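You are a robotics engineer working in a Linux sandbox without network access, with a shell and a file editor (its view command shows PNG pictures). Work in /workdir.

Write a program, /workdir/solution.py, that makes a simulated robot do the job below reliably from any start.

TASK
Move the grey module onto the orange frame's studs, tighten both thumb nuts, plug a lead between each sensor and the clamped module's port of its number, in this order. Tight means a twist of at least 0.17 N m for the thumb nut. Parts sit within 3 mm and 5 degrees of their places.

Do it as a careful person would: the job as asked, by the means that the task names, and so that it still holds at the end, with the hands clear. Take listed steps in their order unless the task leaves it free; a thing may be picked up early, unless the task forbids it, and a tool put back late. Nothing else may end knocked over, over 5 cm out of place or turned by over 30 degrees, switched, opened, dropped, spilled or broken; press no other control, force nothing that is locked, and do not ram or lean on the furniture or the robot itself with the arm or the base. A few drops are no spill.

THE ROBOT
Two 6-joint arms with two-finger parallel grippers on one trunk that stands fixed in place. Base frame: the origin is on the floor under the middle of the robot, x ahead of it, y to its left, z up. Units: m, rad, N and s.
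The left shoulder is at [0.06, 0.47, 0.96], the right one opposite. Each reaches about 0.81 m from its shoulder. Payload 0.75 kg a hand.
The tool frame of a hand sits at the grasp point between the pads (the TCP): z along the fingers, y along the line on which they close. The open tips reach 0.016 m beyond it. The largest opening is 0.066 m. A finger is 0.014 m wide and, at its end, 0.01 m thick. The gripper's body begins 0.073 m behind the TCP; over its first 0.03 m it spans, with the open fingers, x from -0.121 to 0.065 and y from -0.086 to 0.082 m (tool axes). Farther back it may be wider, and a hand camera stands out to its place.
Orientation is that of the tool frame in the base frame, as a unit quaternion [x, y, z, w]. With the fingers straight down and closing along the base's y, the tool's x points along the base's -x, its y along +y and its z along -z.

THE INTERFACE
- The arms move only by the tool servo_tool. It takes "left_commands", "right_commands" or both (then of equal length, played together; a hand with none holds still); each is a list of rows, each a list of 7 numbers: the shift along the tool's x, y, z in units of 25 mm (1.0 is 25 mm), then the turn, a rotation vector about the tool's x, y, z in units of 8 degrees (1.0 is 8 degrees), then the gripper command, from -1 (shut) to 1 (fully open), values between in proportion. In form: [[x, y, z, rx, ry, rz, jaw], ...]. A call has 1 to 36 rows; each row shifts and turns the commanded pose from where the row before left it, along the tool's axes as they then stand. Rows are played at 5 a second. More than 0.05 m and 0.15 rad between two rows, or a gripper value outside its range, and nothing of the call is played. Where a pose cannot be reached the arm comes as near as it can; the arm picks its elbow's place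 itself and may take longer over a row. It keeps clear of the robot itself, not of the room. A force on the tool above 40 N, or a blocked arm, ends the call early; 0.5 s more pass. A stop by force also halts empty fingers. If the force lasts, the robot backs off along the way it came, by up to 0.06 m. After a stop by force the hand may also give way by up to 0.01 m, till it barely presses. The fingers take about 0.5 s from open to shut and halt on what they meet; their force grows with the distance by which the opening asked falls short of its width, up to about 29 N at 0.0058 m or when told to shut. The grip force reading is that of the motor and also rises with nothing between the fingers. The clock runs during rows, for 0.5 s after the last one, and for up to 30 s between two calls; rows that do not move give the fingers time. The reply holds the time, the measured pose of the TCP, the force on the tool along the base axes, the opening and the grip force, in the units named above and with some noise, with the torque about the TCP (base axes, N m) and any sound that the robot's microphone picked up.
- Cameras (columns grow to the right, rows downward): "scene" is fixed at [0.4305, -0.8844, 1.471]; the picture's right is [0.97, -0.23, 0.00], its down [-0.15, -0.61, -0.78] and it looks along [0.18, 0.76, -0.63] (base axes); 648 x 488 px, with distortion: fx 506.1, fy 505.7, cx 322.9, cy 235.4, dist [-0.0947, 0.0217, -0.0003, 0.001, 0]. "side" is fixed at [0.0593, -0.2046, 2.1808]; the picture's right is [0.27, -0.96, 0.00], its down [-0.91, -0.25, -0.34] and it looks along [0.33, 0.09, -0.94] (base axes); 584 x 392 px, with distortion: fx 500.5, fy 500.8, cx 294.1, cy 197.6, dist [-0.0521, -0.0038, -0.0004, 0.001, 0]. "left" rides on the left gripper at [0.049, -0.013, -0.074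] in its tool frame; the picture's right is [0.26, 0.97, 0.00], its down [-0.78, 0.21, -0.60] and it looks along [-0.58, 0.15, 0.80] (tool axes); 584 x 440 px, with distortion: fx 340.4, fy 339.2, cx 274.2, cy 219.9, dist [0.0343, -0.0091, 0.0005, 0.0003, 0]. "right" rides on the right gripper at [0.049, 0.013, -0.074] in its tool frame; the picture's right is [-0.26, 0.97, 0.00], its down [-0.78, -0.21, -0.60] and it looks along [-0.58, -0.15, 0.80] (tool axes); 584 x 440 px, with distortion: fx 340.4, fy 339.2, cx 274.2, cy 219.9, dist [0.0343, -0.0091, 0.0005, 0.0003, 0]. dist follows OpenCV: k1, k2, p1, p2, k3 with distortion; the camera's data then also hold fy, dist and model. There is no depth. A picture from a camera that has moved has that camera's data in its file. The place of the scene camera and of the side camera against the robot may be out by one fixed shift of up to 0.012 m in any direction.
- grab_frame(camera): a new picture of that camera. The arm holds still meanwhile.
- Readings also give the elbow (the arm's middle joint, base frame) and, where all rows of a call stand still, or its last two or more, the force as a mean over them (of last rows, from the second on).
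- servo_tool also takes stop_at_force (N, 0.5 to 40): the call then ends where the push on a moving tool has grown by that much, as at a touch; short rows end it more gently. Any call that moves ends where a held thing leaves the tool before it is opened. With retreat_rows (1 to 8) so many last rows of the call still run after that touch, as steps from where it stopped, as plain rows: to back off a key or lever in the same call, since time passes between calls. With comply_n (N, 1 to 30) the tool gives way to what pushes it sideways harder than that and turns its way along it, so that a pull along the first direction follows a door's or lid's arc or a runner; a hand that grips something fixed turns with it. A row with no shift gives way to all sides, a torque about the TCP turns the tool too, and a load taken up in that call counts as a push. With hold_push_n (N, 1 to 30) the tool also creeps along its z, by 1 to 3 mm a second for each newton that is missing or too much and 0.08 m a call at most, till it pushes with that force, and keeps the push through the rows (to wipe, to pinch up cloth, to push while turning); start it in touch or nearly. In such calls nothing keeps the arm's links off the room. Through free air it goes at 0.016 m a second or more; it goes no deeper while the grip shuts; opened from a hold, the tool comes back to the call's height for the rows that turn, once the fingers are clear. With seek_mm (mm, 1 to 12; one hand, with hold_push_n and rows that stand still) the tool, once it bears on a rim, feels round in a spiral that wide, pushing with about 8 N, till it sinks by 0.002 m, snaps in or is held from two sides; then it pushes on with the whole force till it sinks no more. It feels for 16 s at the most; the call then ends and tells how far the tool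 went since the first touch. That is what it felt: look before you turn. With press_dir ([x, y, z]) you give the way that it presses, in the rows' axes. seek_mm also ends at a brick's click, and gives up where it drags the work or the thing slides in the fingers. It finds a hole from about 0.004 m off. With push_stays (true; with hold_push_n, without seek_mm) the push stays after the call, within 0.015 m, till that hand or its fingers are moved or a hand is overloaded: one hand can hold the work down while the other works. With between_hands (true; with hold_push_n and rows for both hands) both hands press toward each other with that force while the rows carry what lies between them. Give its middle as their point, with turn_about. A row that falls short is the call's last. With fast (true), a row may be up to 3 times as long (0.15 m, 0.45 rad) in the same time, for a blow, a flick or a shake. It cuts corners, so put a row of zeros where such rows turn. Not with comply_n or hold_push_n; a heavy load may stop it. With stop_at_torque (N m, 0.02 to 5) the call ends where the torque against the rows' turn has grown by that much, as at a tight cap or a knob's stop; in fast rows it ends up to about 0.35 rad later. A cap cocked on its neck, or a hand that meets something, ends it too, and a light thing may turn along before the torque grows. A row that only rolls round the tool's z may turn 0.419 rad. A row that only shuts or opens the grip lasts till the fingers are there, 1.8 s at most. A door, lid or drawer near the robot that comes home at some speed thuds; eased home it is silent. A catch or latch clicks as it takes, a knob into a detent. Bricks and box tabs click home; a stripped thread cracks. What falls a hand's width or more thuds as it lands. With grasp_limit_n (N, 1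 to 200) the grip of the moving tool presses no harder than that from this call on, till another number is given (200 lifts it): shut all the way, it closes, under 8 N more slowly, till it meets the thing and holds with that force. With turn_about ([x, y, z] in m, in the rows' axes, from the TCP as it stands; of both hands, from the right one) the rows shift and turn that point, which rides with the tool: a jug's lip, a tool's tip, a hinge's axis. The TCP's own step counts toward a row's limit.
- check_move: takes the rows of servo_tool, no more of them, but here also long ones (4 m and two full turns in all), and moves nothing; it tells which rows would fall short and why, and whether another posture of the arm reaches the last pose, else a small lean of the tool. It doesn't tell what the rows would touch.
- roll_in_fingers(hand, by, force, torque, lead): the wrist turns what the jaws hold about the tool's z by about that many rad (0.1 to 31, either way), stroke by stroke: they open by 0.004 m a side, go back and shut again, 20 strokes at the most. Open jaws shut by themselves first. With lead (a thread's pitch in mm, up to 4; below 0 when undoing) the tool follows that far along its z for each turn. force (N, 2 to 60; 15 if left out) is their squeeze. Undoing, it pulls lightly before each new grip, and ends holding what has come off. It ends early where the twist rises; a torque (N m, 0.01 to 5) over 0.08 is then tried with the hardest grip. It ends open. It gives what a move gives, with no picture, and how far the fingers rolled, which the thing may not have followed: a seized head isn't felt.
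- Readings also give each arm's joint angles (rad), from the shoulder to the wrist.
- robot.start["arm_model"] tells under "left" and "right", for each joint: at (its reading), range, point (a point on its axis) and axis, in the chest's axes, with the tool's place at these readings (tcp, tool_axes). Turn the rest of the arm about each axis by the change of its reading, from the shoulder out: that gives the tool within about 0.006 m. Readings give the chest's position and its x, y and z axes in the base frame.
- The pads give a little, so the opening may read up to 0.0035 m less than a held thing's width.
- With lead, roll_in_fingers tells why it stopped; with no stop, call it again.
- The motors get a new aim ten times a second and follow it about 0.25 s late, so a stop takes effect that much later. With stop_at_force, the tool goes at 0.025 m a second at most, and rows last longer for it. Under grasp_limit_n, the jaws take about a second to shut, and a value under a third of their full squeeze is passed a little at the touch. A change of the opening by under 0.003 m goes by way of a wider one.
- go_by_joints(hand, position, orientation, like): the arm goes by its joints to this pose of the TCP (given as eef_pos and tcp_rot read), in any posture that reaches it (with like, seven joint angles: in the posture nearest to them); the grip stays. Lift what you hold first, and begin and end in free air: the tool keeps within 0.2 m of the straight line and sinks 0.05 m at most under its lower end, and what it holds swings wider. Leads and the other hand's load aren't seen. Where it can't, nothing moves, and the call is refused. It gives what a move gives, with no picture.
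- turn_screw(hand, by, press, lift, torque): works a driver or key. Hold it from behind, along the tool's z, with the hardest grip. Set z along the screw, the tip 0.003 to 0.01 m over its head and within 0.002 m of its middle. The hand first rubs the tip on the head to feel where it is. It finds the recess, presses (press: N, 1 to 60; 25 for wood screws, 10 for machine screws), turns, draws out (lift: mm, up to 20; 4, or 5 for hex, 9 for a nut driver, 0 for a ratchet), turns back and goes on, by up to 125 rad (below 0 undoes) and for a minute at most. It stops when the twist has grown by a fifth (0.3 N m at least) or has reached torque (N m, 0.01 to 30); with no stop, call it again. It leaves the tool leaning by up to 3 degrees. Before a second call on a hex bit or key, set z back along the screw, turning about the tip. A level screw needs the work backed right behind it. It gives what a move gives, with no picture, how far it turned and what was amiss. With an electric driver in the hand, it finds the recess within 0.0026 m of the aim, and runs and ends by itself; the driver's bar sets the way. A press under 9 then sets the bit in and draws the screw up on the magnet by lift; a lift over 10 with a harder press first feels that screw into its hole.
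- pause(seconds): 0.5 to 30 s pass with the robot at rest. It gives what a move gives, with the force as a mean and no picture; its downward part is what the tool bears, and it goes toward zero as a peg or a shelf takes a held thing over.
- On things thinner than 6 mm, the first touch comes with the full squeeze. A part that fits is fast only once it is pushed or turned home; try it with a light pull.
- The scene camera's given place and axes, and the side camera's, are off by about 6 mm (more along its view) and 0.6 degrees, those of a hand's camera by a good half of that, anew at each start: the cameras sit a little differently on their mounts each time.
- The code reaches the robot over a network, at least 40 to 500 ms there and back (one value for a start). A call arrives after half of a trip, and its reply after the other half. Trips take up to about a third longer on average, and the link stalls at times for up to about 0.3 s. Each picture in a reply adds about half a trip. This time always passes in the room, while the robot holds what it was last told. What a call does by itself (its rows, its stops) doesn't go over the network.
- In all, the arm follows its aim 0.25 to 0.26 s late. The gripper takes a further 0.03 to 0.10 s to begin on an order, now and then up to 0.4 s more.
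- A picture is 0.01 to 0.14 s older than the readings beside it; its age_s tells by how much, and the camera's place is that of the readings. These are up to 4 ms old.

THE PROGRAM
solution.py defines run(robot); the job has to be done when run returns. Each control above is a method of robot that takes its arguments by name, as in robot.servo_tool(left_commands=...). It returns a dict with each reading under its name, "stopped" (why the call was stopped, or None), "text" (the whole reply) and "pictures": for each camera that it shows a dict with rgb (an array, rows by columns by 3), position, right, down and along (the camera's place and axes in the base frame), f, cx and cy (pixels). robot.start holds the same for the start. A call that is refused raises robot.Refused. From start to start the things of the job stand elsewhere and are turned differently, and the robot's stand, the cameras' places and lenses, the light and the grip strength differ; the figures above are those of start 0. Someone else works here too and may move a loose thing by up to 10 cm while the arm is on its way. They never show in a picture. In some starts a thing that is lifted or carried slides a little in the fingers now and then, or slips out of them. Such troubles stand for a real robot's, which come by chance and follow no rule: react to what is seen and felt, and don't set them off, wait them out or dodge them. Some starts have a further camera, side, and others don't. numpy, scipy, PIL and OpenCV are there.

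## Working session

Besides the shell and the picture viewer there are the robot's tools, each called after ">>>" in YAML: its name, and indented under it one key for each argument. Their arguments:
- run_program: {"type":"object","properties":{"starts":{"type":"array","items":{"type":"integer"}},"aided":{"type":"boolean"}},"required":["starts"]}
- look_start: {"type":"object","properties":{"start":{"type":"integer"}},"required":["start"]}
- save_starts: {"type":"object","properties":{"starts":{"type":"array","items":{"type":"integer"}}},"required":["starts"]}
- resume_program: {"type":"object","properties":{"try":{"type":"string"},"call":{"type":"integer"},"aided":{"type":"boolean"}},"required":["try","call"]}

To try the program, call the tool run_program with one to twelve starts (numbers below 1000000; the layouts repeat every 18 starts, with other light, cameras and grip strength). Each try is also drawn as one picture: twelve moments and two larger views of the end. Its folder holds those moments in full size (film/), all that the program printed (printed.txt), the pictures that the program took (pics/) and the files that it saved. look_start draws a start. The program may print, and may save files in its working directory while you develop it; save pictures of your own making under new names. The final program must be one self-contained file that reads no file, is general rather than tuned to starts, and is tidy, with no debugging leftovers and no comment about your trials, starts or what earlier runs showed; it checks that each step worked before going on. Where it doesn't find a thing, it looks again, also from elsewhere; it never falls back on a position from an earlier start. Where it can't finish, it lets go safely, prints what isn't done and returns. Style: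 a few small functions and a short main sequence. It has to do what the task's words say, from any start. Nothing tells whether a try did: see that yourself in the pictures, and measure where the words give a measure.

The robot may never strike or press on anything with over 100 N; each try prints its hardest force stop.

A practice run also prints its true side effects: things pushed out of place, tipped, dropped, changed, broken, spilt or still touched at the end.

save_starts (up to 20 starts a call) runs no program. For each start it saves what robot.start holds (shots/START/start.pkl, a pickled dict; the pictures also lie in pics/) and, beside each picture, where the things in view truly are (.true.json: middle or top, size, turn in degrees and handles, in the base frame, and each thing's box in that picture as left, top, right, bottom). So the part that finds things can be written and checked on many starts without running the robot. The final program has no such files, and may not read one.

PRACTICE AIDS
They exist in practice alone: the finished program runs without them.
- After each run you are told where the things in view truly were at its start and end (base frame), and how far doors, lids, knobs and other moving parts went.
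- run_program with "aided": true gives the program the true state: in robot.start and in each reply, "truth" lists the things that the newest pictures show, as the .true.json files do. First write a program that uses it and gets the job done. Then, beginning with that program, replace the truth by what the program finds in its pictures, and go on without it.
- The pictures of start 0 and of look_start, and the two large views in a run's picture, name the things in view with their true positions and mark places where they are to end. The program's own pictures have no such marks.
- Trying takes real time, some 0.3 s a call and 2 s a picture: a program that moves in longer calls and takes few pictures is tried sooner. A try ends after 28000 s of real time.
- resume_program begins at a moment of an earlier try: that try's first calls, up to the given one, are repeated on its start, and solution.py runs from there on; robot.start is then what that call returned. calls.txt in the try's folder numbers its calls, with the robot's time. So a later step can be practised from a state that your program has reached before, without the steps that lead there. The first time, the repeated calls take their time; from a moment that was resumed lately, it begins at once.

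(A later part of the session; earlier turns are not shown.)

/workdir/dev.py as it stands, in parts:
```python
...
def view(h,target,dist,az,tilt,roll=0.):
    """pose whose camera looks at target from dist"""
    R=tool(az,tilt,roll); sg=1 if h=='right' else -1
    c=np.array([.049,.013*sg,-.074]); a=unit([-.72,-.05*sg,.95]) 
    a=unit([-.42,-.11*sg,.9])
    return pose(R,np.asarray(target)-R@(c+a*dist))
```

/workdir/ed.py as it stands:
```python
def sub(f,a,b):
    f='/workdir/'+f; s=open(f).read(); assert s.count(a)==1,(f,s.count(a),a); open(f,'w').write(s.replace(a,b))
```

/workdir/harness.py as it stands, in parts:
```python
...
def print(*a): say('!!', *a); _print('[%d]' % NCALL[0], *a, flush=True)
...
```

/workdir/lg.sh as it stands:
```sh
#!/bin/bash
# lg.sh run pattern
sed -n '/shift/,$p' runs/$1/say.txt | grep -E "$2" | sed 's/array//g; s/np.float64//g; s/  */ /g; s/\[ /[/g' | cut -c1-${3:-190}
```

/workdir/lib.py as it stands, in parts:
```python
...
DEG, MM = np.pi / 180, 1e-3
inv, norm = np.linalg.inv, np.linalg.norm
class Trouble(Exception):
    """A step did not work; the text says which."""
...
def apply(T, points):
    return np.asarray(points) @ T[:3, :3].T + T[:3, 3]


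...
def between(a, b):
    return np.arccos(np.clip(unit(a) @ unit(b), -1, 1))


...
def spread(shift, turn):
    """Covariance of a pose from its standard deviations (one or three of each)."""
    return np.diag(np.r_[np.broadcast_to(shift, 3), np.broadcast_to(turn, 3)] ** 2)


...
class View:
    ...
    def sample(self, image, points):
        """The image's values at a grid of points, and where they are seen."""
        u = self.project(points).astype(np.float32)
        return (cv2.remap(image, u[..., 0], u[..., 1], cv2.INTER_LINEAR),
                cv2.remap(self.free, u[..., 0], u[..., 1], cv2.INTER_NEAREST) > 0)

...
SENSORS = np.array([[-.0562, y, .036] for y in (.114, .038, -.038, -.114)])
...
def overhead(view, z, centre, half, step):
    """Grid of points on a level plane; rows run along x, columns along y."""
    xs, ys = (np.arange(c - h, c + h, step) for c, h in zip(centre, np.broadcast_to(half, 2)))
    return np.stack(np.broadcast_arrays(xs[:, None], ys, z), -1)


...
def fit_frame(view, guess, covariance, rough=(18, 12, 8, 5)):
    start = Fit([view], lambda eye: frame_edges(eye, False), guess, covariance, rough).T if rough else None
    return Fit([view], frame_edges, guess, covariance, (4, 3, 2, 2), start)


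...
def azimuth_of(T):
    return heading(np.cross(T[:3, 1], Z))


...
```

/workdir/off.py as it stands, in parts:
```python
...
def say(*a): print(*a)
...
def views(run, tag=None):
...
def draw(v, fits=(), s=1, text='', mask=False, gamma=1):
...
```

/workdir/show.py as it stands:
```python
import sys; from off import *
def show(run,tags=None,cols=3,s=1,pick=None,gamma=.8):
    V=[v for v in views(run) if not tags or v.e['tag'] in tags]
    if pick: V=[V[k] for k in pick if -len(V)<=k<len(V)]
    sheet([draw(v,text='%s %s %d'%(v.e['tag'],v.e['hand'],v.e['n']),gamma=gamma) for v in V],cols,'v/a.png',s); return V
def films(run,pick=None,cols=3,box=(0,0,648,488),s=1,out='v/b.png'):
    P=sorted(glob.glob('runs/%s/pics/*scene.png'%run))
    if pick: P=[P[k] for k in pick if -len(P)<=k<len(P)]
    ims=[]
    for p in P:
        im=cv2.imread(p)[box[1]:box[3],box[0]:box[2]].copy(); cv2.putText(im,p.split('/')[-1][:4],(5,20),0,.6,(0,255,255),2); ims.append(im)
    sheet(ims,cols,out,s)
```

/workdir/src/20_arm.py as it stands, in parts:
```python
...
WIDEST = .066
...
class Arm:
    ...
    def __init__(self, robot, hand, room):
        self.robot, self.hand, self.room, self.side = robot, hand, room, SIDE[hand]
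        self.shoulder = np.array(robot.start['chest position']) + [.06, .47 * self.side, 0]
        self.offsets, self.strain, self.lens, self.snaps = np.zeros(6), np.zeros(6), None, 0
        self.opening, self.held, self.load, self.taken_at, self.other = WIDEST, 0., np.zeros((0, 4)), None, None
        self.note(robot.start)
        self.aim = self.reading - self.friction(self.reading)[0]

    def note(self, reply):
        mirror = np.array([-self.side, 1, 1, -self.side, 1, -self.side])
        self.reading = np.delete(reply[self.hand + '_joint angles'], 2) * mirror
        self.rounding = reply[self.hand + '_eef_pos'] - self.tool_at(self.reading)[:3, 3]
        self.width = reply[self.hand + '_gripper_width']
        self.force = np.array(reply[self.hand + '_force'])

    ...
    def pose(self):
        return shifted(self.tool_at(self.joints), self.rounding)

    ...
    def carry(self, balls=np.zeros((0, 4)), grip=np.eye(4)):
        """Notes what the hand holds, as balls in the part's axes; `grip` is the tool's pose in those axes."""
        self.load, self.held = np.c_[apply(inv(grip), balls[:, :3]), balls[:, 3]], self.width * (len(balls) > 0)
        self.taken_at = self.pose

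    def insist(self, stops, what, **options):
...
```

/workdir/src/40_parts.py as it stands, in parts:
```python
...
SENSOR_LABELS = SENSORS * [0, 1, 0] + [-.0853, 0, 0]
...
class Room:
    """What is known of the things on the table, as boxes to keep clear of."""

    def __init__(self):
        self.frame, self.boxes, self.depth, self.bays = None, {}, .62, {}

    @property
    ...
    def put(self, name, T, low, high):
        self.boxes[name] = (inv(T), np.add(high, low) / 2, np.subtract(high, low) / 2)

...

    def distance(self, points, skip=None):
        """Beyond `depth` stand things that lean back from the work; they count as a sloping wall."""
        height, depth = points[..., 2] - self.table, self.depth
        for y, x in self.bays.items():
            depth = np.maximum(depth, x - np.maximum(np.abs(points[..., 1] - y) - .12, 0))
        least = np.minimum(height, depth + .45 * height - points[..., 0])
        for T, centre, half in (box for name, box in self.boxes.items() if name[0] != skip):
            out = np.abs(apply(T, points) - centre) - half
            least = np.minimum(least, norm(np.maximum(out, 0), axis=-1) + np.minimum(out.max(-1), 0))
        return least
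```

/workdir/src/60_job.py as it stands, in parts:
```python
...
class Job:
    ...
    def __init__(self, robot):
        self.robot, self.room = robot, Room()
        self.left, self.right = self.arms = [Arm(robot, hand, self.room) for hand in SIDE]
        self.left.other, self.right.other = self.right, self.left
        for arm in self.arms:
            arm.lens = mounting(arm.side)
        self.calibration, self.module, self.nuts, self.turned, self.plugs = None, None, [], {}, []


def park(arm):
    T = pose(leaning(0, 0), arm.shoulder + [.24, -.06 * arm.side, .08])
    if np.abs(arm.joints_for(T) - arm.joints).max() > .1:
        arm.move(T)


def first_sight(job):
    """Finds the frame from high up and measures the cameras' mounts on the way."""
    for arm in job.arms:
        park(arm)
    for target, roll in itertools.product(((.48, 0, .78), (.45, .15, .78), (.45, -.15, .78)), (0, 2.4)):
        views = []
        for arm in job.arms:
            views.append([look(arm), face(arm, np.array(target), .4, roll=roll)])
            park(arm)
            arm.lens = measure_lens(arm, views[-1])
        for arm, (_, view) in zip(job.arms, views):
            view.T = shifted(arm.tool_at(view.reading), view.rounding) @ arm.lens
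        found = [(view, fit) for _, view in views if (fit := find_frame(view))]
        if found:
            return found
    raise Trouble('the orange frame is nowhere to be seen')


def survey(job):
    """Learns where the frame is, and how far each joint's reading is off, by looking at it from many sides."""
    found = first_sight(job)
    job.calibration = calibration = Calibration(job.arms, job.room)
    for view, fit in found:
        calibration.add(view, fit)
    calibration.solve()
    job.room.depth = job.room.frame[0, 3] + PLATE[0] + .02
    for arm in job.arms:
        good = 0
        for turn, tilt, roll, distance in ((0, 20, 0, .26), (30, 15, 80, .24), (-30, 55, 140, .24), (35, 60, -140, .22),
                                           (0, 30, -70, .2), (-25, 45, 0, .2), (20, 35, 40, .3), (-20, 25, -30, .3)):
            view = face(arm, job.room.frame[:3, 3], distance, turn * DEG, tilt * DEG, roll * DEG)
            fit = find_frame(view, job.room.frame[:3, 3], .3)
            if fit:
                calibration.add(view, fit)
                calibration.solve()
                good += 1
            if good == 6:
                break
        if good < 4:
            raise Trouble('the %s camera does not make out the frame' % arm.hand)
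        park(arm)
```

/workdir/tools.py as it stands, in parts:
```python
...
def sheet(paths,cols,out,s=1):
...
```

```bash
cd /workdir; python3 -c "
from show import *
V=[v for v in views('030_start3') if 376<=v.e['n']<=390][-1:]+[v for v in views('030_start9') if 301<=v.e['n']<=312][-1:]+[v for v in views('030_start9') if 556<=v.e['n']<=566][-1:]+[v for v in views('030_start11') if 300<=v.e['n']<=316][-1:]+[v for v in views('030_start9') if 432<=v.e['n']<=441][-1:]+[v for v in views('030_start3') if 180<=v.e['n']<=230][-1:]
sheet([draw(v,text='%s %d az %d'%(v.e['tag'],v.e['n'],azimuth_of(v.e['pose'])/DEG),gamma=.7) for v in V],3,'v/a.png',1)
for v in V:
    print(v.e['n'],azimuth_of(v.e['pose'])/DEG,between(v.e['pose'][:3,2],-Z)/DEG,[ (t['centre'],t['tilt']) for t in v.e['truth'] if t['name']=='lead plug' and t['centre'][2]>.8])
"; grep -E "left the tool" runs/0*/say.txt | cut -c1-60
```

```text
382 89.76227374581079 67.21188784519418 [([0.548, -0.053, 0.845], 1), ([0.445, 0.013, 0.837], 4), ([0.446, -0.138, 0.836], 5), ([0.549, -0.085, 0.859], 1)]
304 62.34570215743079 67.06044157948027 [([0.599, 0.048, 0.845], 1), ([0.495, 0.113, 0.836], 4), ([0.493, -0.038, 0.835], 2), ([0.598, 0.016, 0.859], 2)]
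561 62.815003952981094 67.43855786472079 [([0.598, 0.047, 0.845], 2), ([0.495, 0.113, 0.836], 4), ([0.494, -0.039, 0.835], 2), ([0.589, 0.02, 0.848], 51), ([0.495, 0.037, 0.835], 4), ([0.598, -0.017, 0.845], 2), ([0.495, -0.114, 0.835], 2), ([0.599, -0.048, 0.859], 1)]
309 76.67961787210209 68.02077187738013 [([0.395, 0.163, 0.836], 4), ([0.498, 0.098, 0.845], 1), ([0.395, 0.012, 0.836], 3), ([0.499, 0.066, 0.859], 1)]
436 65.82743003740286 66.91784005468213 [([0.598, 0.046, 0.845], 2), ([0.495, 0.113, 0.836], 4), ([0.493, -0.039, 0.835], 3), ([0.597, 0.02, 0.853], 10), ([0.495, 0.037, 0.835], 4), ([0.598, -0.015, 0.859], 0)]
224 76.8565494881928 58.303153354258356 [([0.383, 0.122, 0.921], 5), ([0.442, 0.013, 0.846], 2)]
runs/029_start4/say.txt:[54 196s] servo_tool {} | stopped in
```

View /workdir/v/a.png

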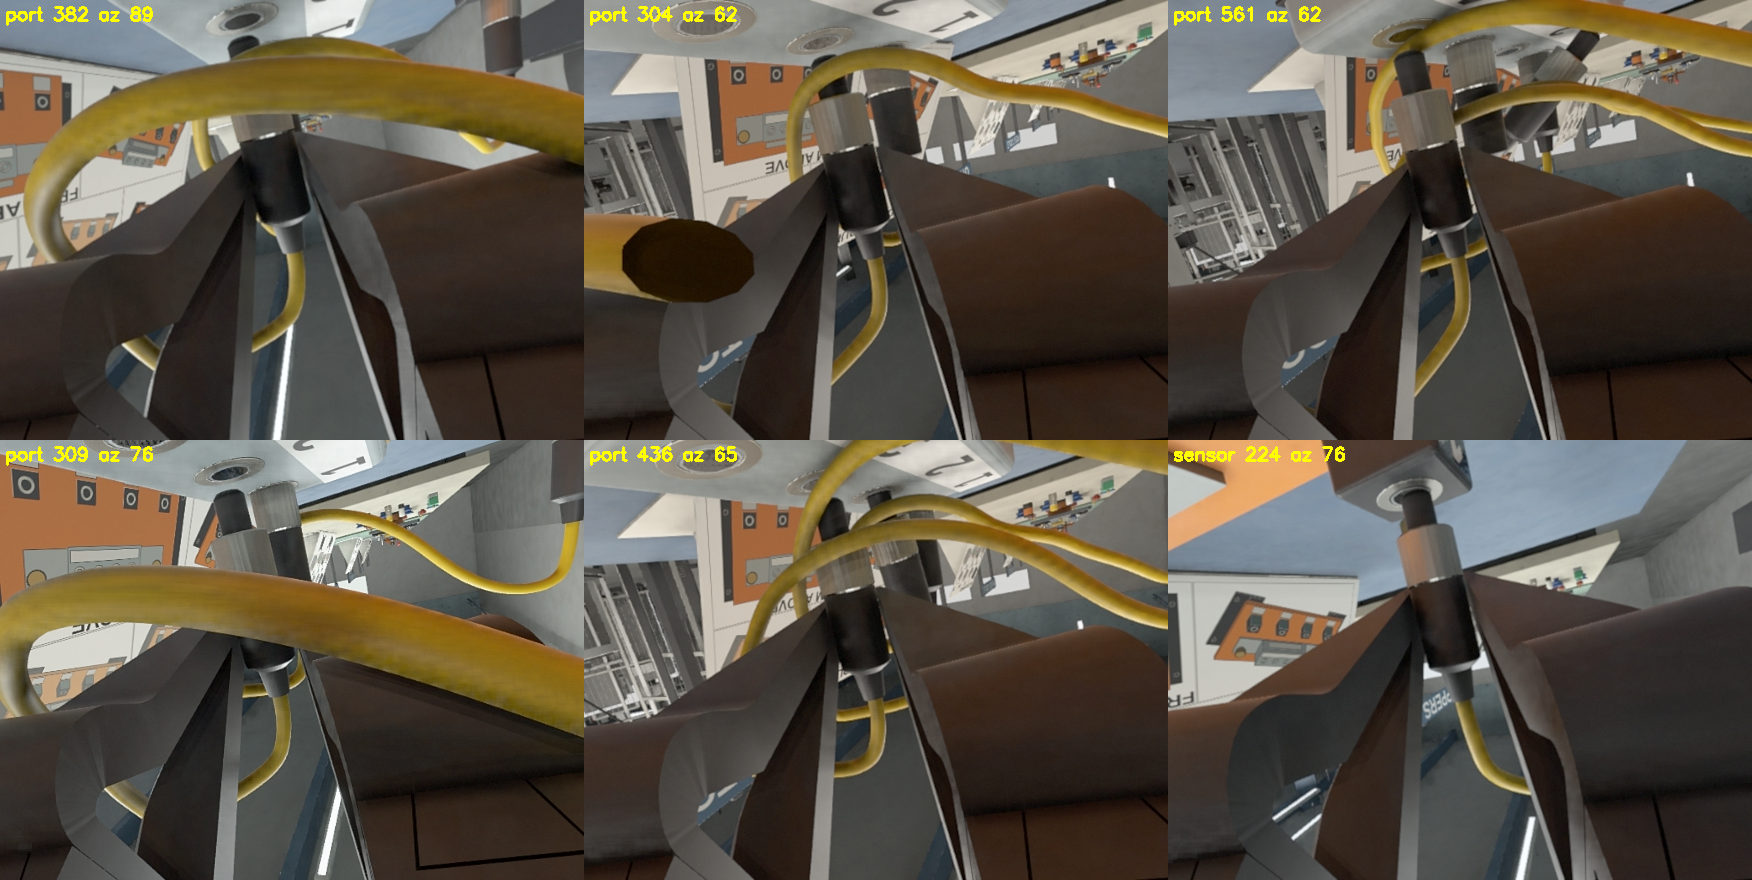

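```bash
cd /workdir; grep -E "left the tool" runs/0*/printed.txt | cut -c1-110; for f in $(grep -l -E "left the tool" runs/0*/printed.txt); do echo $f; grep -B4 -A3 "left the tool" $f | cut -c1-170; done; cat build.py ed.py; grep -c . runs/026*/printed.txt; tail -n 2 runs/026*/printed.txt | cut -c1-150
```

```text
runs/025_start5/printed.txt:[201 477s] servo_tool {} | stopped in row 3 (left hand): the held thing left the t
runs/026_start0/printed.txt:[331 1066s] servo_tool {} | stopped in row 1 (left hand): the held thing left the 
runs/026_start2/printed.txt:[414 1236s] servo_tool {'stop_at_torque': 0.17} | stopped in row 28 (right hand): 
runs/025_start5/printed.txt
[164 425s]    back [10.76 -8.61 21.84] [ 0.46  1.43 -0.15] seen [-0.76  0.17  1.76] 48 [array([572., 215., 750.]), array([451.,  58., 798.])]
[181 445s] TURNED 2170 [-0.29  0.65  1.52] T [0.16, 0.13, 0.07, 0.12, 0.08, 0.08, 0.12, 0.12, 0.09, 0.08, 0.07, 0.08, 0.08, 0.11, 0.12, 0.32] 0.0231
[183 452s] servo_tool {} | stopped in row 24 (left hand): the force on the tool passed its limit at 61 N (the readings are from after the stop); the commanded pose is now
[186 458s]    back [-0.83 31.46 10.79] [0.7  0.34 1.46] seen [-0.58  0.48  1.08] 49 [array([572., 215., 750.]), array([451.,  58., 797.])]
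[201 477s] servo_tool {} | stopped in row 3 (left hand): the held thing left the tool; the commanded pose is now the measured one
[203 480s] TURNED 2490 [-17.71  -7.99   2.04] T [0.11, 0.14, 0.36, 0.35, 0.25, 0.27, 0.17, 0.22, 0.31, 0.16, 0.34, 0.25, 0.3, -0.06, 0.23, 0.35] 0.0
[210 498s]    back [38.88 16.96 13.88] [31.82 19.76  9.87] seen [-0.3   0.78  1.73] 22 [array([572., 215., 750.]), array([451.,  58., 797.])]
[217 508s] servo_tool {} | stopped in row 4 (left hand): the arm was blocked (hand on something outside); the commanded pose is now the measured one
runs/026_start0/printed.txt
[312 1031s] NUT DONE left
[321 1053s] UNSETTLED left [ 1.15 -2.2   2.24] 0.002 3
[322 1053s] nut seen [-1.11  0.32  0.02] 54 0.93 tilt 20
[330 1063s] held nut [ 0.6  0.1  0.8 -0.  -1.   0. ] 9 0.26 0.0243
[331 1066s] servo_tool {} | stopped in row 1 (left hand): the held thing left the tool; the commanded pose is now the measured one
fit_nut: a part slipped out of the left hand
[351 1116s] nut seen [-0.41  0.08  1.81] 54 0.94 tilt 20
[356 1123s] held nut [ 0.   0.8  0.4  0.   1.6 -0. ] 32 0.91 0.0235
runs/026_start2/printed.txt
[403 1202s]    on stud [-1.09 -0.71 -0.86] 41 0.65 [(0.797, 86.0)]
[405 1214s] servo_tool {'stop_at_torque': 0.17} | stopped in row 26 (right hand): the torque grew by the amount asked; the commanded pose is now the measured one
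[405 1214s]    swing 87 [-1.24 -0.9   0.39] -0.24 0.0233 [(0.797, -5.0)]
[408 1221s]    on stud [-0.58 -0.28  1.02] 42 0.67 [(0.797, -5.0)]
[414 1236s] servo_tool {'stop_at_torque': 0.17} | stopped in row 28 (right hand): the held thing left the tool; the commanded pose is now the measured one
[414 1236s]    swing 93 [15.1  -7.62  5.86] -0.13 0.0002 [(0.797, -8.0)]
[417 1243s]    on stud [-0.58 -0.18  0.61] 41 0.66 [(0.797, -8.0)]
[420 1256s]    swing 100 [-0.96 -0.11  0.53] 0.25 0.0236 [(0.797, -11.0)]
"""build.py [dev_file]: joins src/*.py into solution.py (dev: plus harness and experiment; else #DEV lines are dropped)"""
import glob,sys
s=''.join(open(f).read() for f in sorted(glob.glob('/workdir/src/*.py')))
open('/workdir/lib.py','w').write(s)
if len(sys.argv)>1: s+='\n\n'+open('/workdir/harness.py').read()+'\n\n'+open(sys.argv[1]).read()
else: s=''.join(l for l in s.splitlines(True) if '#DEV' not in l)
open('/workdir/solution.py','w').write(s)
compile(s,'solution.py','exec')
def sub(f,a,b):
    f='/workdir/'+f; s=open(f).read(); assert s.count(a)==1,(f,s.count(a),a); open(f,'w').write(s.replace(a,b))
runs/026_start0/printed.txt:153
runs/026_start11/printed.txt:74
runs/026_start12/printed.txt:102
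runs/026_start2/printed.txt:103
runs/026_start3/printed.txt:108
runs/026_start8/printed.txt:96
==> runs/026_start0/printed.txt <==
[613 1860s] CHECKPOINT nuts call 613
[625 1910s] cpu 81

==> runs/026_start11/printed.txt <==

[391 1040s] cpu 64

==> runs/026_start12/printed.txt <==

[362 1016s] cpu 58

==> runs/026_start2/printed.txt <==
[433 1286s] CHECKPOINT nuts call 433
[446 1331s] cpu 61

==> runs/026_start3/printed.txt <==
[503 1290s] CHECKPOINT nuts call 503
[515 1326s] cpu 77

==> runs/026_start8/printed.txt <==
[416 1201s] CHECKPOINT nuts call 416
[427 1236s] cpu 67
```

```bash
cd /workdir; ./lg.sh 030_start4 'plugs|plug seen|film|hanging|!!' 260 | head -9; python3 -c "
from show import *
V=[v for v in views('030_start4') if v.e['tag'] in ('pick','pinch')][:4]
P=sorted(glob.glob('runs/030_start4/pics/*scene.png'))
sheet([draw(v,text='%s %d'%(v.e['tag'],v.e['n']),gamma=.7) for v in V[:3]]+[cv2.resize(cv2.imread(P[1]),(584,440))],2,'v/a.png',1); print(P[:3])
"
```

```text
[84 269s] plugs [[439.0, -298.0, 747.0], [332.0, -291.0, 747.0], [305.0, -280.0, 747.0]] [(2.2), (1.9), (1.68)]
[89 283s] plug seen [1.8 -0.4 0.7 0.1 -0. -2.6] 52 0.69 tilt 0
[97 311s] film [([0.412, -0.016, 1.249], 90), ([0.328, 0.008, 1.052], 3)]
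[100 318s] hanging left None
[102 322s] hanging left None
[102 322s] !! lead 1 pinch the left camera does not see the plug hang still
[103 322s] film [([0.412, -0.015, 1.252], 90), ([0.336, 0.005, 1.051], 5)]
[111 349s] plugs [[439.0, -299.0, 747.0], [474.0, -283.0, 747.0], [514.0, -278.0, 747.0]] [(2.21), (2.52), (2.57)]
[117 363s] plug seen [-0. -0.2 -0.1 -0.8 -0. -0. ] 69 0.9 tilt 0
['runs/030_start4/pics/000_scene.png', 'runs/030_start4/pics/124_scene.png', 'runs/030_start4/pics/130_scene.png']
```

View /workdir/v/a.png

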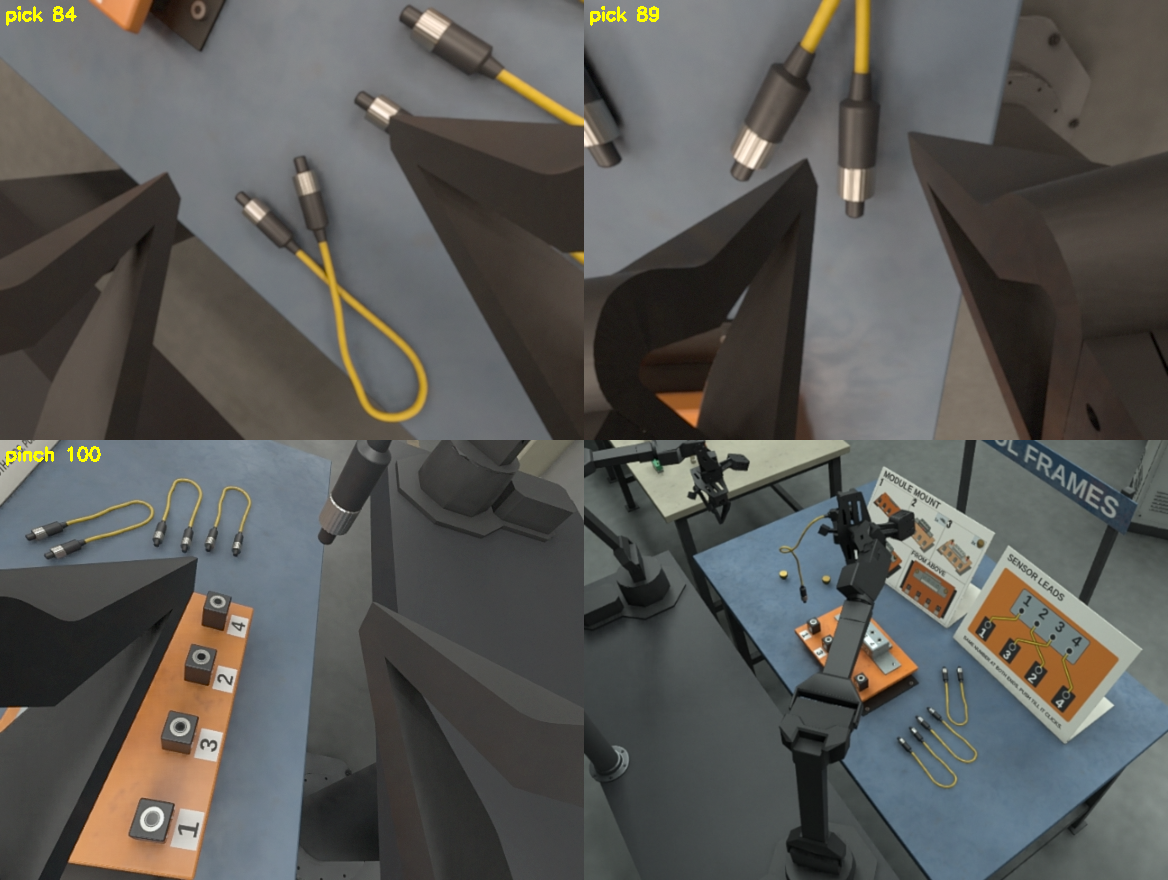

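```bash
cd /workdir; mkdir -p bak; cp -r src bak/src_030; cat > /tmp/ed1.py <<'E'
from ed import sub
sub('src/20_arm.py',"""        self.opening, self.held, self.load, self.taken_at, self.other = WIDEST, 0., np.zeros((0, 4)), None, None
        self.note(robot.start)
""","""        self.opening, self.other = WIDEST, None
        self.note(robot.start)
        self.carry()
""")
sub('src/20_arm.py',"""        self.taken_at = self.pose
""","""        self.hold, self.taken_at = grip, self.pose
""")
sub('src/20_arm.py',"""        self.note(robot.start)
        self.carry()
""","""        self.note(robot.start)
        self.carry()
        room.put(('post', hand), pose(p=self.shoulder), (-.095, -.095, -.2), (.095, .095, .02))
""")
sub('src/40_parts.py',"""    def __init__(self):
        self.frame, self.boxes, self.depth, self.bays = None, {}, .62, {}
""","""    def __init__(self, chest):
        self.frame, self.boxes, self.depth, self.bays = None, {}, .62, {}
        self.put('stand', pose(p=chest), (-.3, -.7, -.9), (.178, .7, -.12))
""")
sub('src/40_parts.py',"""    def distance(self, points, skip=None):
        \"\"\"Beyond `depth` stand things that lean back from the work; they count as a sloping wall.\"\"\"
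        height, depth = points[..., 2] - self.table, self.depth
        for y, x in self.bays.items():
            depth = np.maximum(depth, x - np.maximum(np.abs(points[..., 1] - y) - .12, 0))
        least = np.minimum(height, depth + .45 * height - points[..., 0])
        for T, centre, half in (box for name, box in self.boxes.items() if name[0] != skip):
            out = np.abs(apply(T, points) - centre) - half
            least = np.minimum(least, norm(np.maximum(out, 0), axis=-1) + np.minimum(out.max(-1), 0))
        return least
""","""    def solid(self, points, skip=None):
        \"\"\"Distance to the table and the boxes.\"\"\"
        least = points[..., 2] - self.table
        for T, centre, half in (box for name, box in self.boxes.items() if name[0] != skip):
            out = np.abs(apply(T, points) - centre) - half
            least = np.minimum(least, norm(np.maximum(out, 0), axis=-1) + np.minimum(out.max(-1), 0))
        return least

    def distance(self, points):
        \"\"\"Beyond `depth` stand things that lean back from the work; they count as a sloping wall.\"\"\"
        depth = self.depth
        for y, x in self.bays.items():
            depth = np.maximum(depth, x - np.maximum(np.abs(points[..., 1] - y) - .12, 0))
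        return np.minimum(self.solid(points), depth + .45 * (points[..., 2] - self.table) - points[..., 0])
""")
sub('src/60_job.py',"robot, Room()","robot, Room(robot.start['chest position'])")
sub('src/60_job.py',"""        self.calibration, self.module, self.nuts, self.turned, self.plugs = None, None, [], {}, []
""","""        self.calibration, self.sensors, self.module = None, None, None
        self.nuts, self.turned, self.plugs, self.tried = [], {}, [], []
""")
E
python3 /tmp/ed1.py 2>&1 || PYTHONPATH=/workdir python3 /tmp/ed1.py
python3 - <<'E'
import sys; sys.path.insert(0,'/workdir')
from off import *
ims=[]
for run in ('030_start3','030_start9','030_start11'):
    V=[v for v in views(run,'survey') if v.e['frame'] is not None]; F=V[-1].e['frame']
    for v in V[1:12:2]:
        T=fit_frame(v,F,spread(.02,.05)).T; row=[]
        for c in SENSOR_LABELS:
            x,y=np.mgrid[.0105:-.0106:-.0005,.0145:-.0146:-.0005]
            g,seen=v.sample(v.channels[...,0],apply(T,c+np.dstack([x,y,0*x]))); row.append(np.clip(g*200*(.5+.5*seen),0,255).astype(np.uint8))
        ims.append(cv2.cvtColor(np.hstack(row),cv2.COLOR_GRAY2BGR))
sheet(ims,3,'v/a.png',2)
E
```

```text
(no output)
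```

View /workdir/v/a.png

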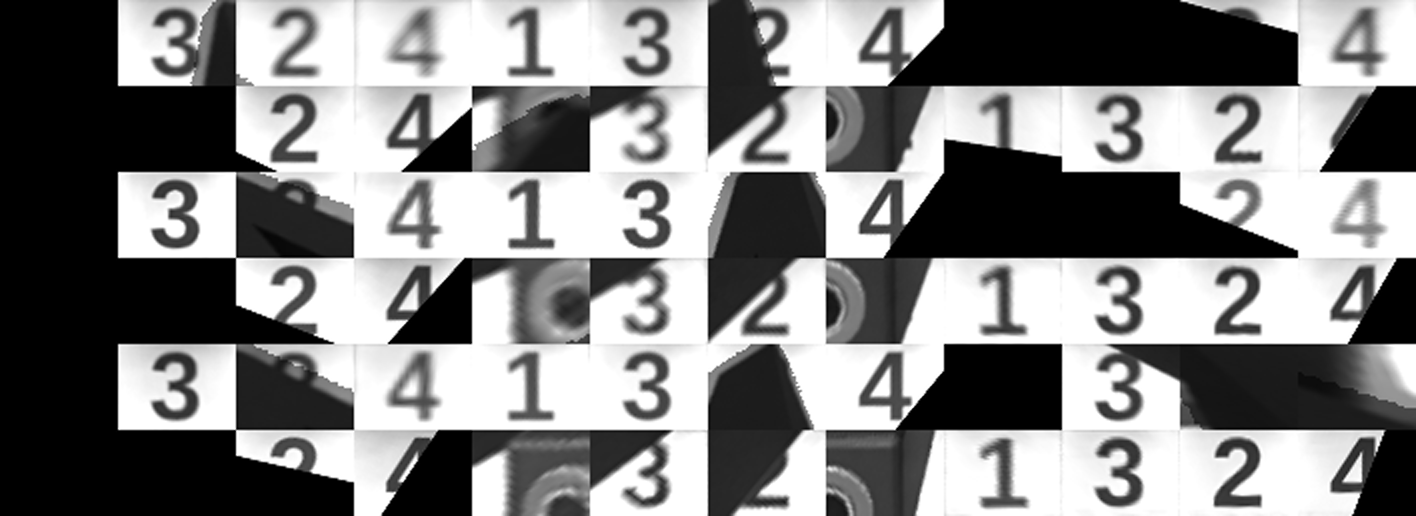

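```bash
cd /workdir; cat > /tmp/ed2.py <<'E'
from ed import sub
open('/workdir/src/55_find.py','a').write('''

def digit_scores(view, frame):
    """How much each sensor's label looks like each of the numbers 1 to 4."""
    strokes = ([4, 9, 14, 4, 14, 34, 4, 34, 23, 34], [5, 10, 9, 4, 18, 4, 22, 10, 19, 18, 5, 32, 5, 34, 23, 34],
               [5, 9, 9, 4, 18, 4, 22, 10, 17, 18, 11, 18, 17, 18, 23, 25, 19, 33, 9, 34, 4, 28], [19, 35, 19, 4, 3, 27, 25, 27])
    digits = [cv2.GaussianBlur(cv2.polylines(np.ones((39, 28), np.float32), [np.reshape(s, (-1, 2))], False, 0, 4), (0, 0), 1.2)
              for s in strokes]
    grids = [apply(frame, overhead(view, 0, label[:2], (.011, .009), .0005)[::-1, ::-1]) for label in SENSOR_LABELS]
    return np.array([[cv2.matchTemplate(patch, digit, cv2.TM_CCOEFF_NORMED).max() * seen.all() for digit in digits]
                     for patch, seen in (view.sample(view.channels[..., 0], grid) for grid in grids)])
''')
sub('src/60_job.py',"""    for arm in job.arms:
        good = 0
""","""    digits = np.zeros((4, 4))
    for arm in job.arms:
        good = 0
""")
sub('src/60_job.py',"""                good += 1
""","""                digits = np.maximum(digits, digit_scores(view, fit.T))
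                good += 1
""")
sub('src/60_job.py',"""        park(arm)
""" if False else """does not make out the frame' % arm.hand)
        park(arm)
""","""does not make out the frame' % arm.hand)
        park(arm)
    order = list(max(itertools.permutations(range(4)), key=lambda order: digits[order, range(4)].sum()))
    say('labels', order, digits[order, range(4)])  #DEV
    if np.sort(digits[order, range(4)])[1] < .65:
        raise Trouble('the numbers of the sensors cannot be read')
    job.sensors = apply(job.room.frame, SENSORS[order])
""")
sub('src/60_job.py','''"""Learns where the frame is, and how far each joint's reading is off, by looking at it from many sides."""''','''"""Learns where the frame and its sensors are, and how far each joint's reading is off, by looking from many sides."""''')
E
PYTHONPATH=/workdir python3 /tmp/ed2.py; cat > t28.py <<'E'
from off import *
for run in sorted(glob.glob('runs/02[6-9]*')+glob.glob('runs/030*')):
    if not os.path.exists(run+'/log.pkl'): continue
    V=[v for v in views(run[5:],'survey') if v.e['frame'] is not None]
    if not V: continue
    F=V[-1].e['frame']; D=np.max([digit_scores(v,fit_frame(v,F,spread(.02,.05)).T) for v in V],0)
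    o=[0,2,1,3]; W=D.copy(); W[o,range(4)]=0
    print(run,D[o,range(4)],W.max(0))
E
python3 t28.py
```

```text
runs/026_start0 [0.96 0.92 0.94 0.9 ] [0.61 0.65 0.63 0.44]
runs/026_start11 [0.96 0.93 0.95 0.92] [0.61 0.66 0.64 0.44]
runs/026_start12 [0.97 0.93 0.95 0.91] [0.61 0.66 0.64 0.45]
runs/026_start2 [0.96 0.92 0.93 0.9 ] [0.6  0.65 0.61 0.43]
runs/026_start3 [0.96 0.93 0.95 0.9 ] [0.61 0.65 0.63 0.44]
runs/026_start8 [0.95 0.93 0.93 0.9 ] [0.6  0.65 0.64 0.43]
runs/029_start11 [0.96 0.93 0.94 0.92] [0.61 0.65 0.65 0.44]
runs/029_start3 [0.97 0.93 0.94 0.89] [0.62 0.66 0.64 0.45]
runs/029_start4 [0.97 0.94 0.94 0.92] [0.63 0.67 0.65 0.45]
runs/029_start9 [0.96 0.92 0.94 0.91] [0.62 0.65 0.64 0.44]
runs/030_start11 [0.96 0.93 0.94 0.93] [0.61 0.66 0.65 0.44]
runs/030_start3 [0.96 0.93 0.94 0.9 ] [0.61 0.65 0.65 0.44]
runs/030_start4 [0.97 0.94 0.94 0.91] [0.63 0.66 0.65 0.45]
runs/030_start5 [0.96 0.93 0.95 0.91] [0.61 0.65 0.67 0.44]
runs/030_start9 [0.96 0.92 0.94 0.9 ] [0.61 0.65 0.63 0.44]
```

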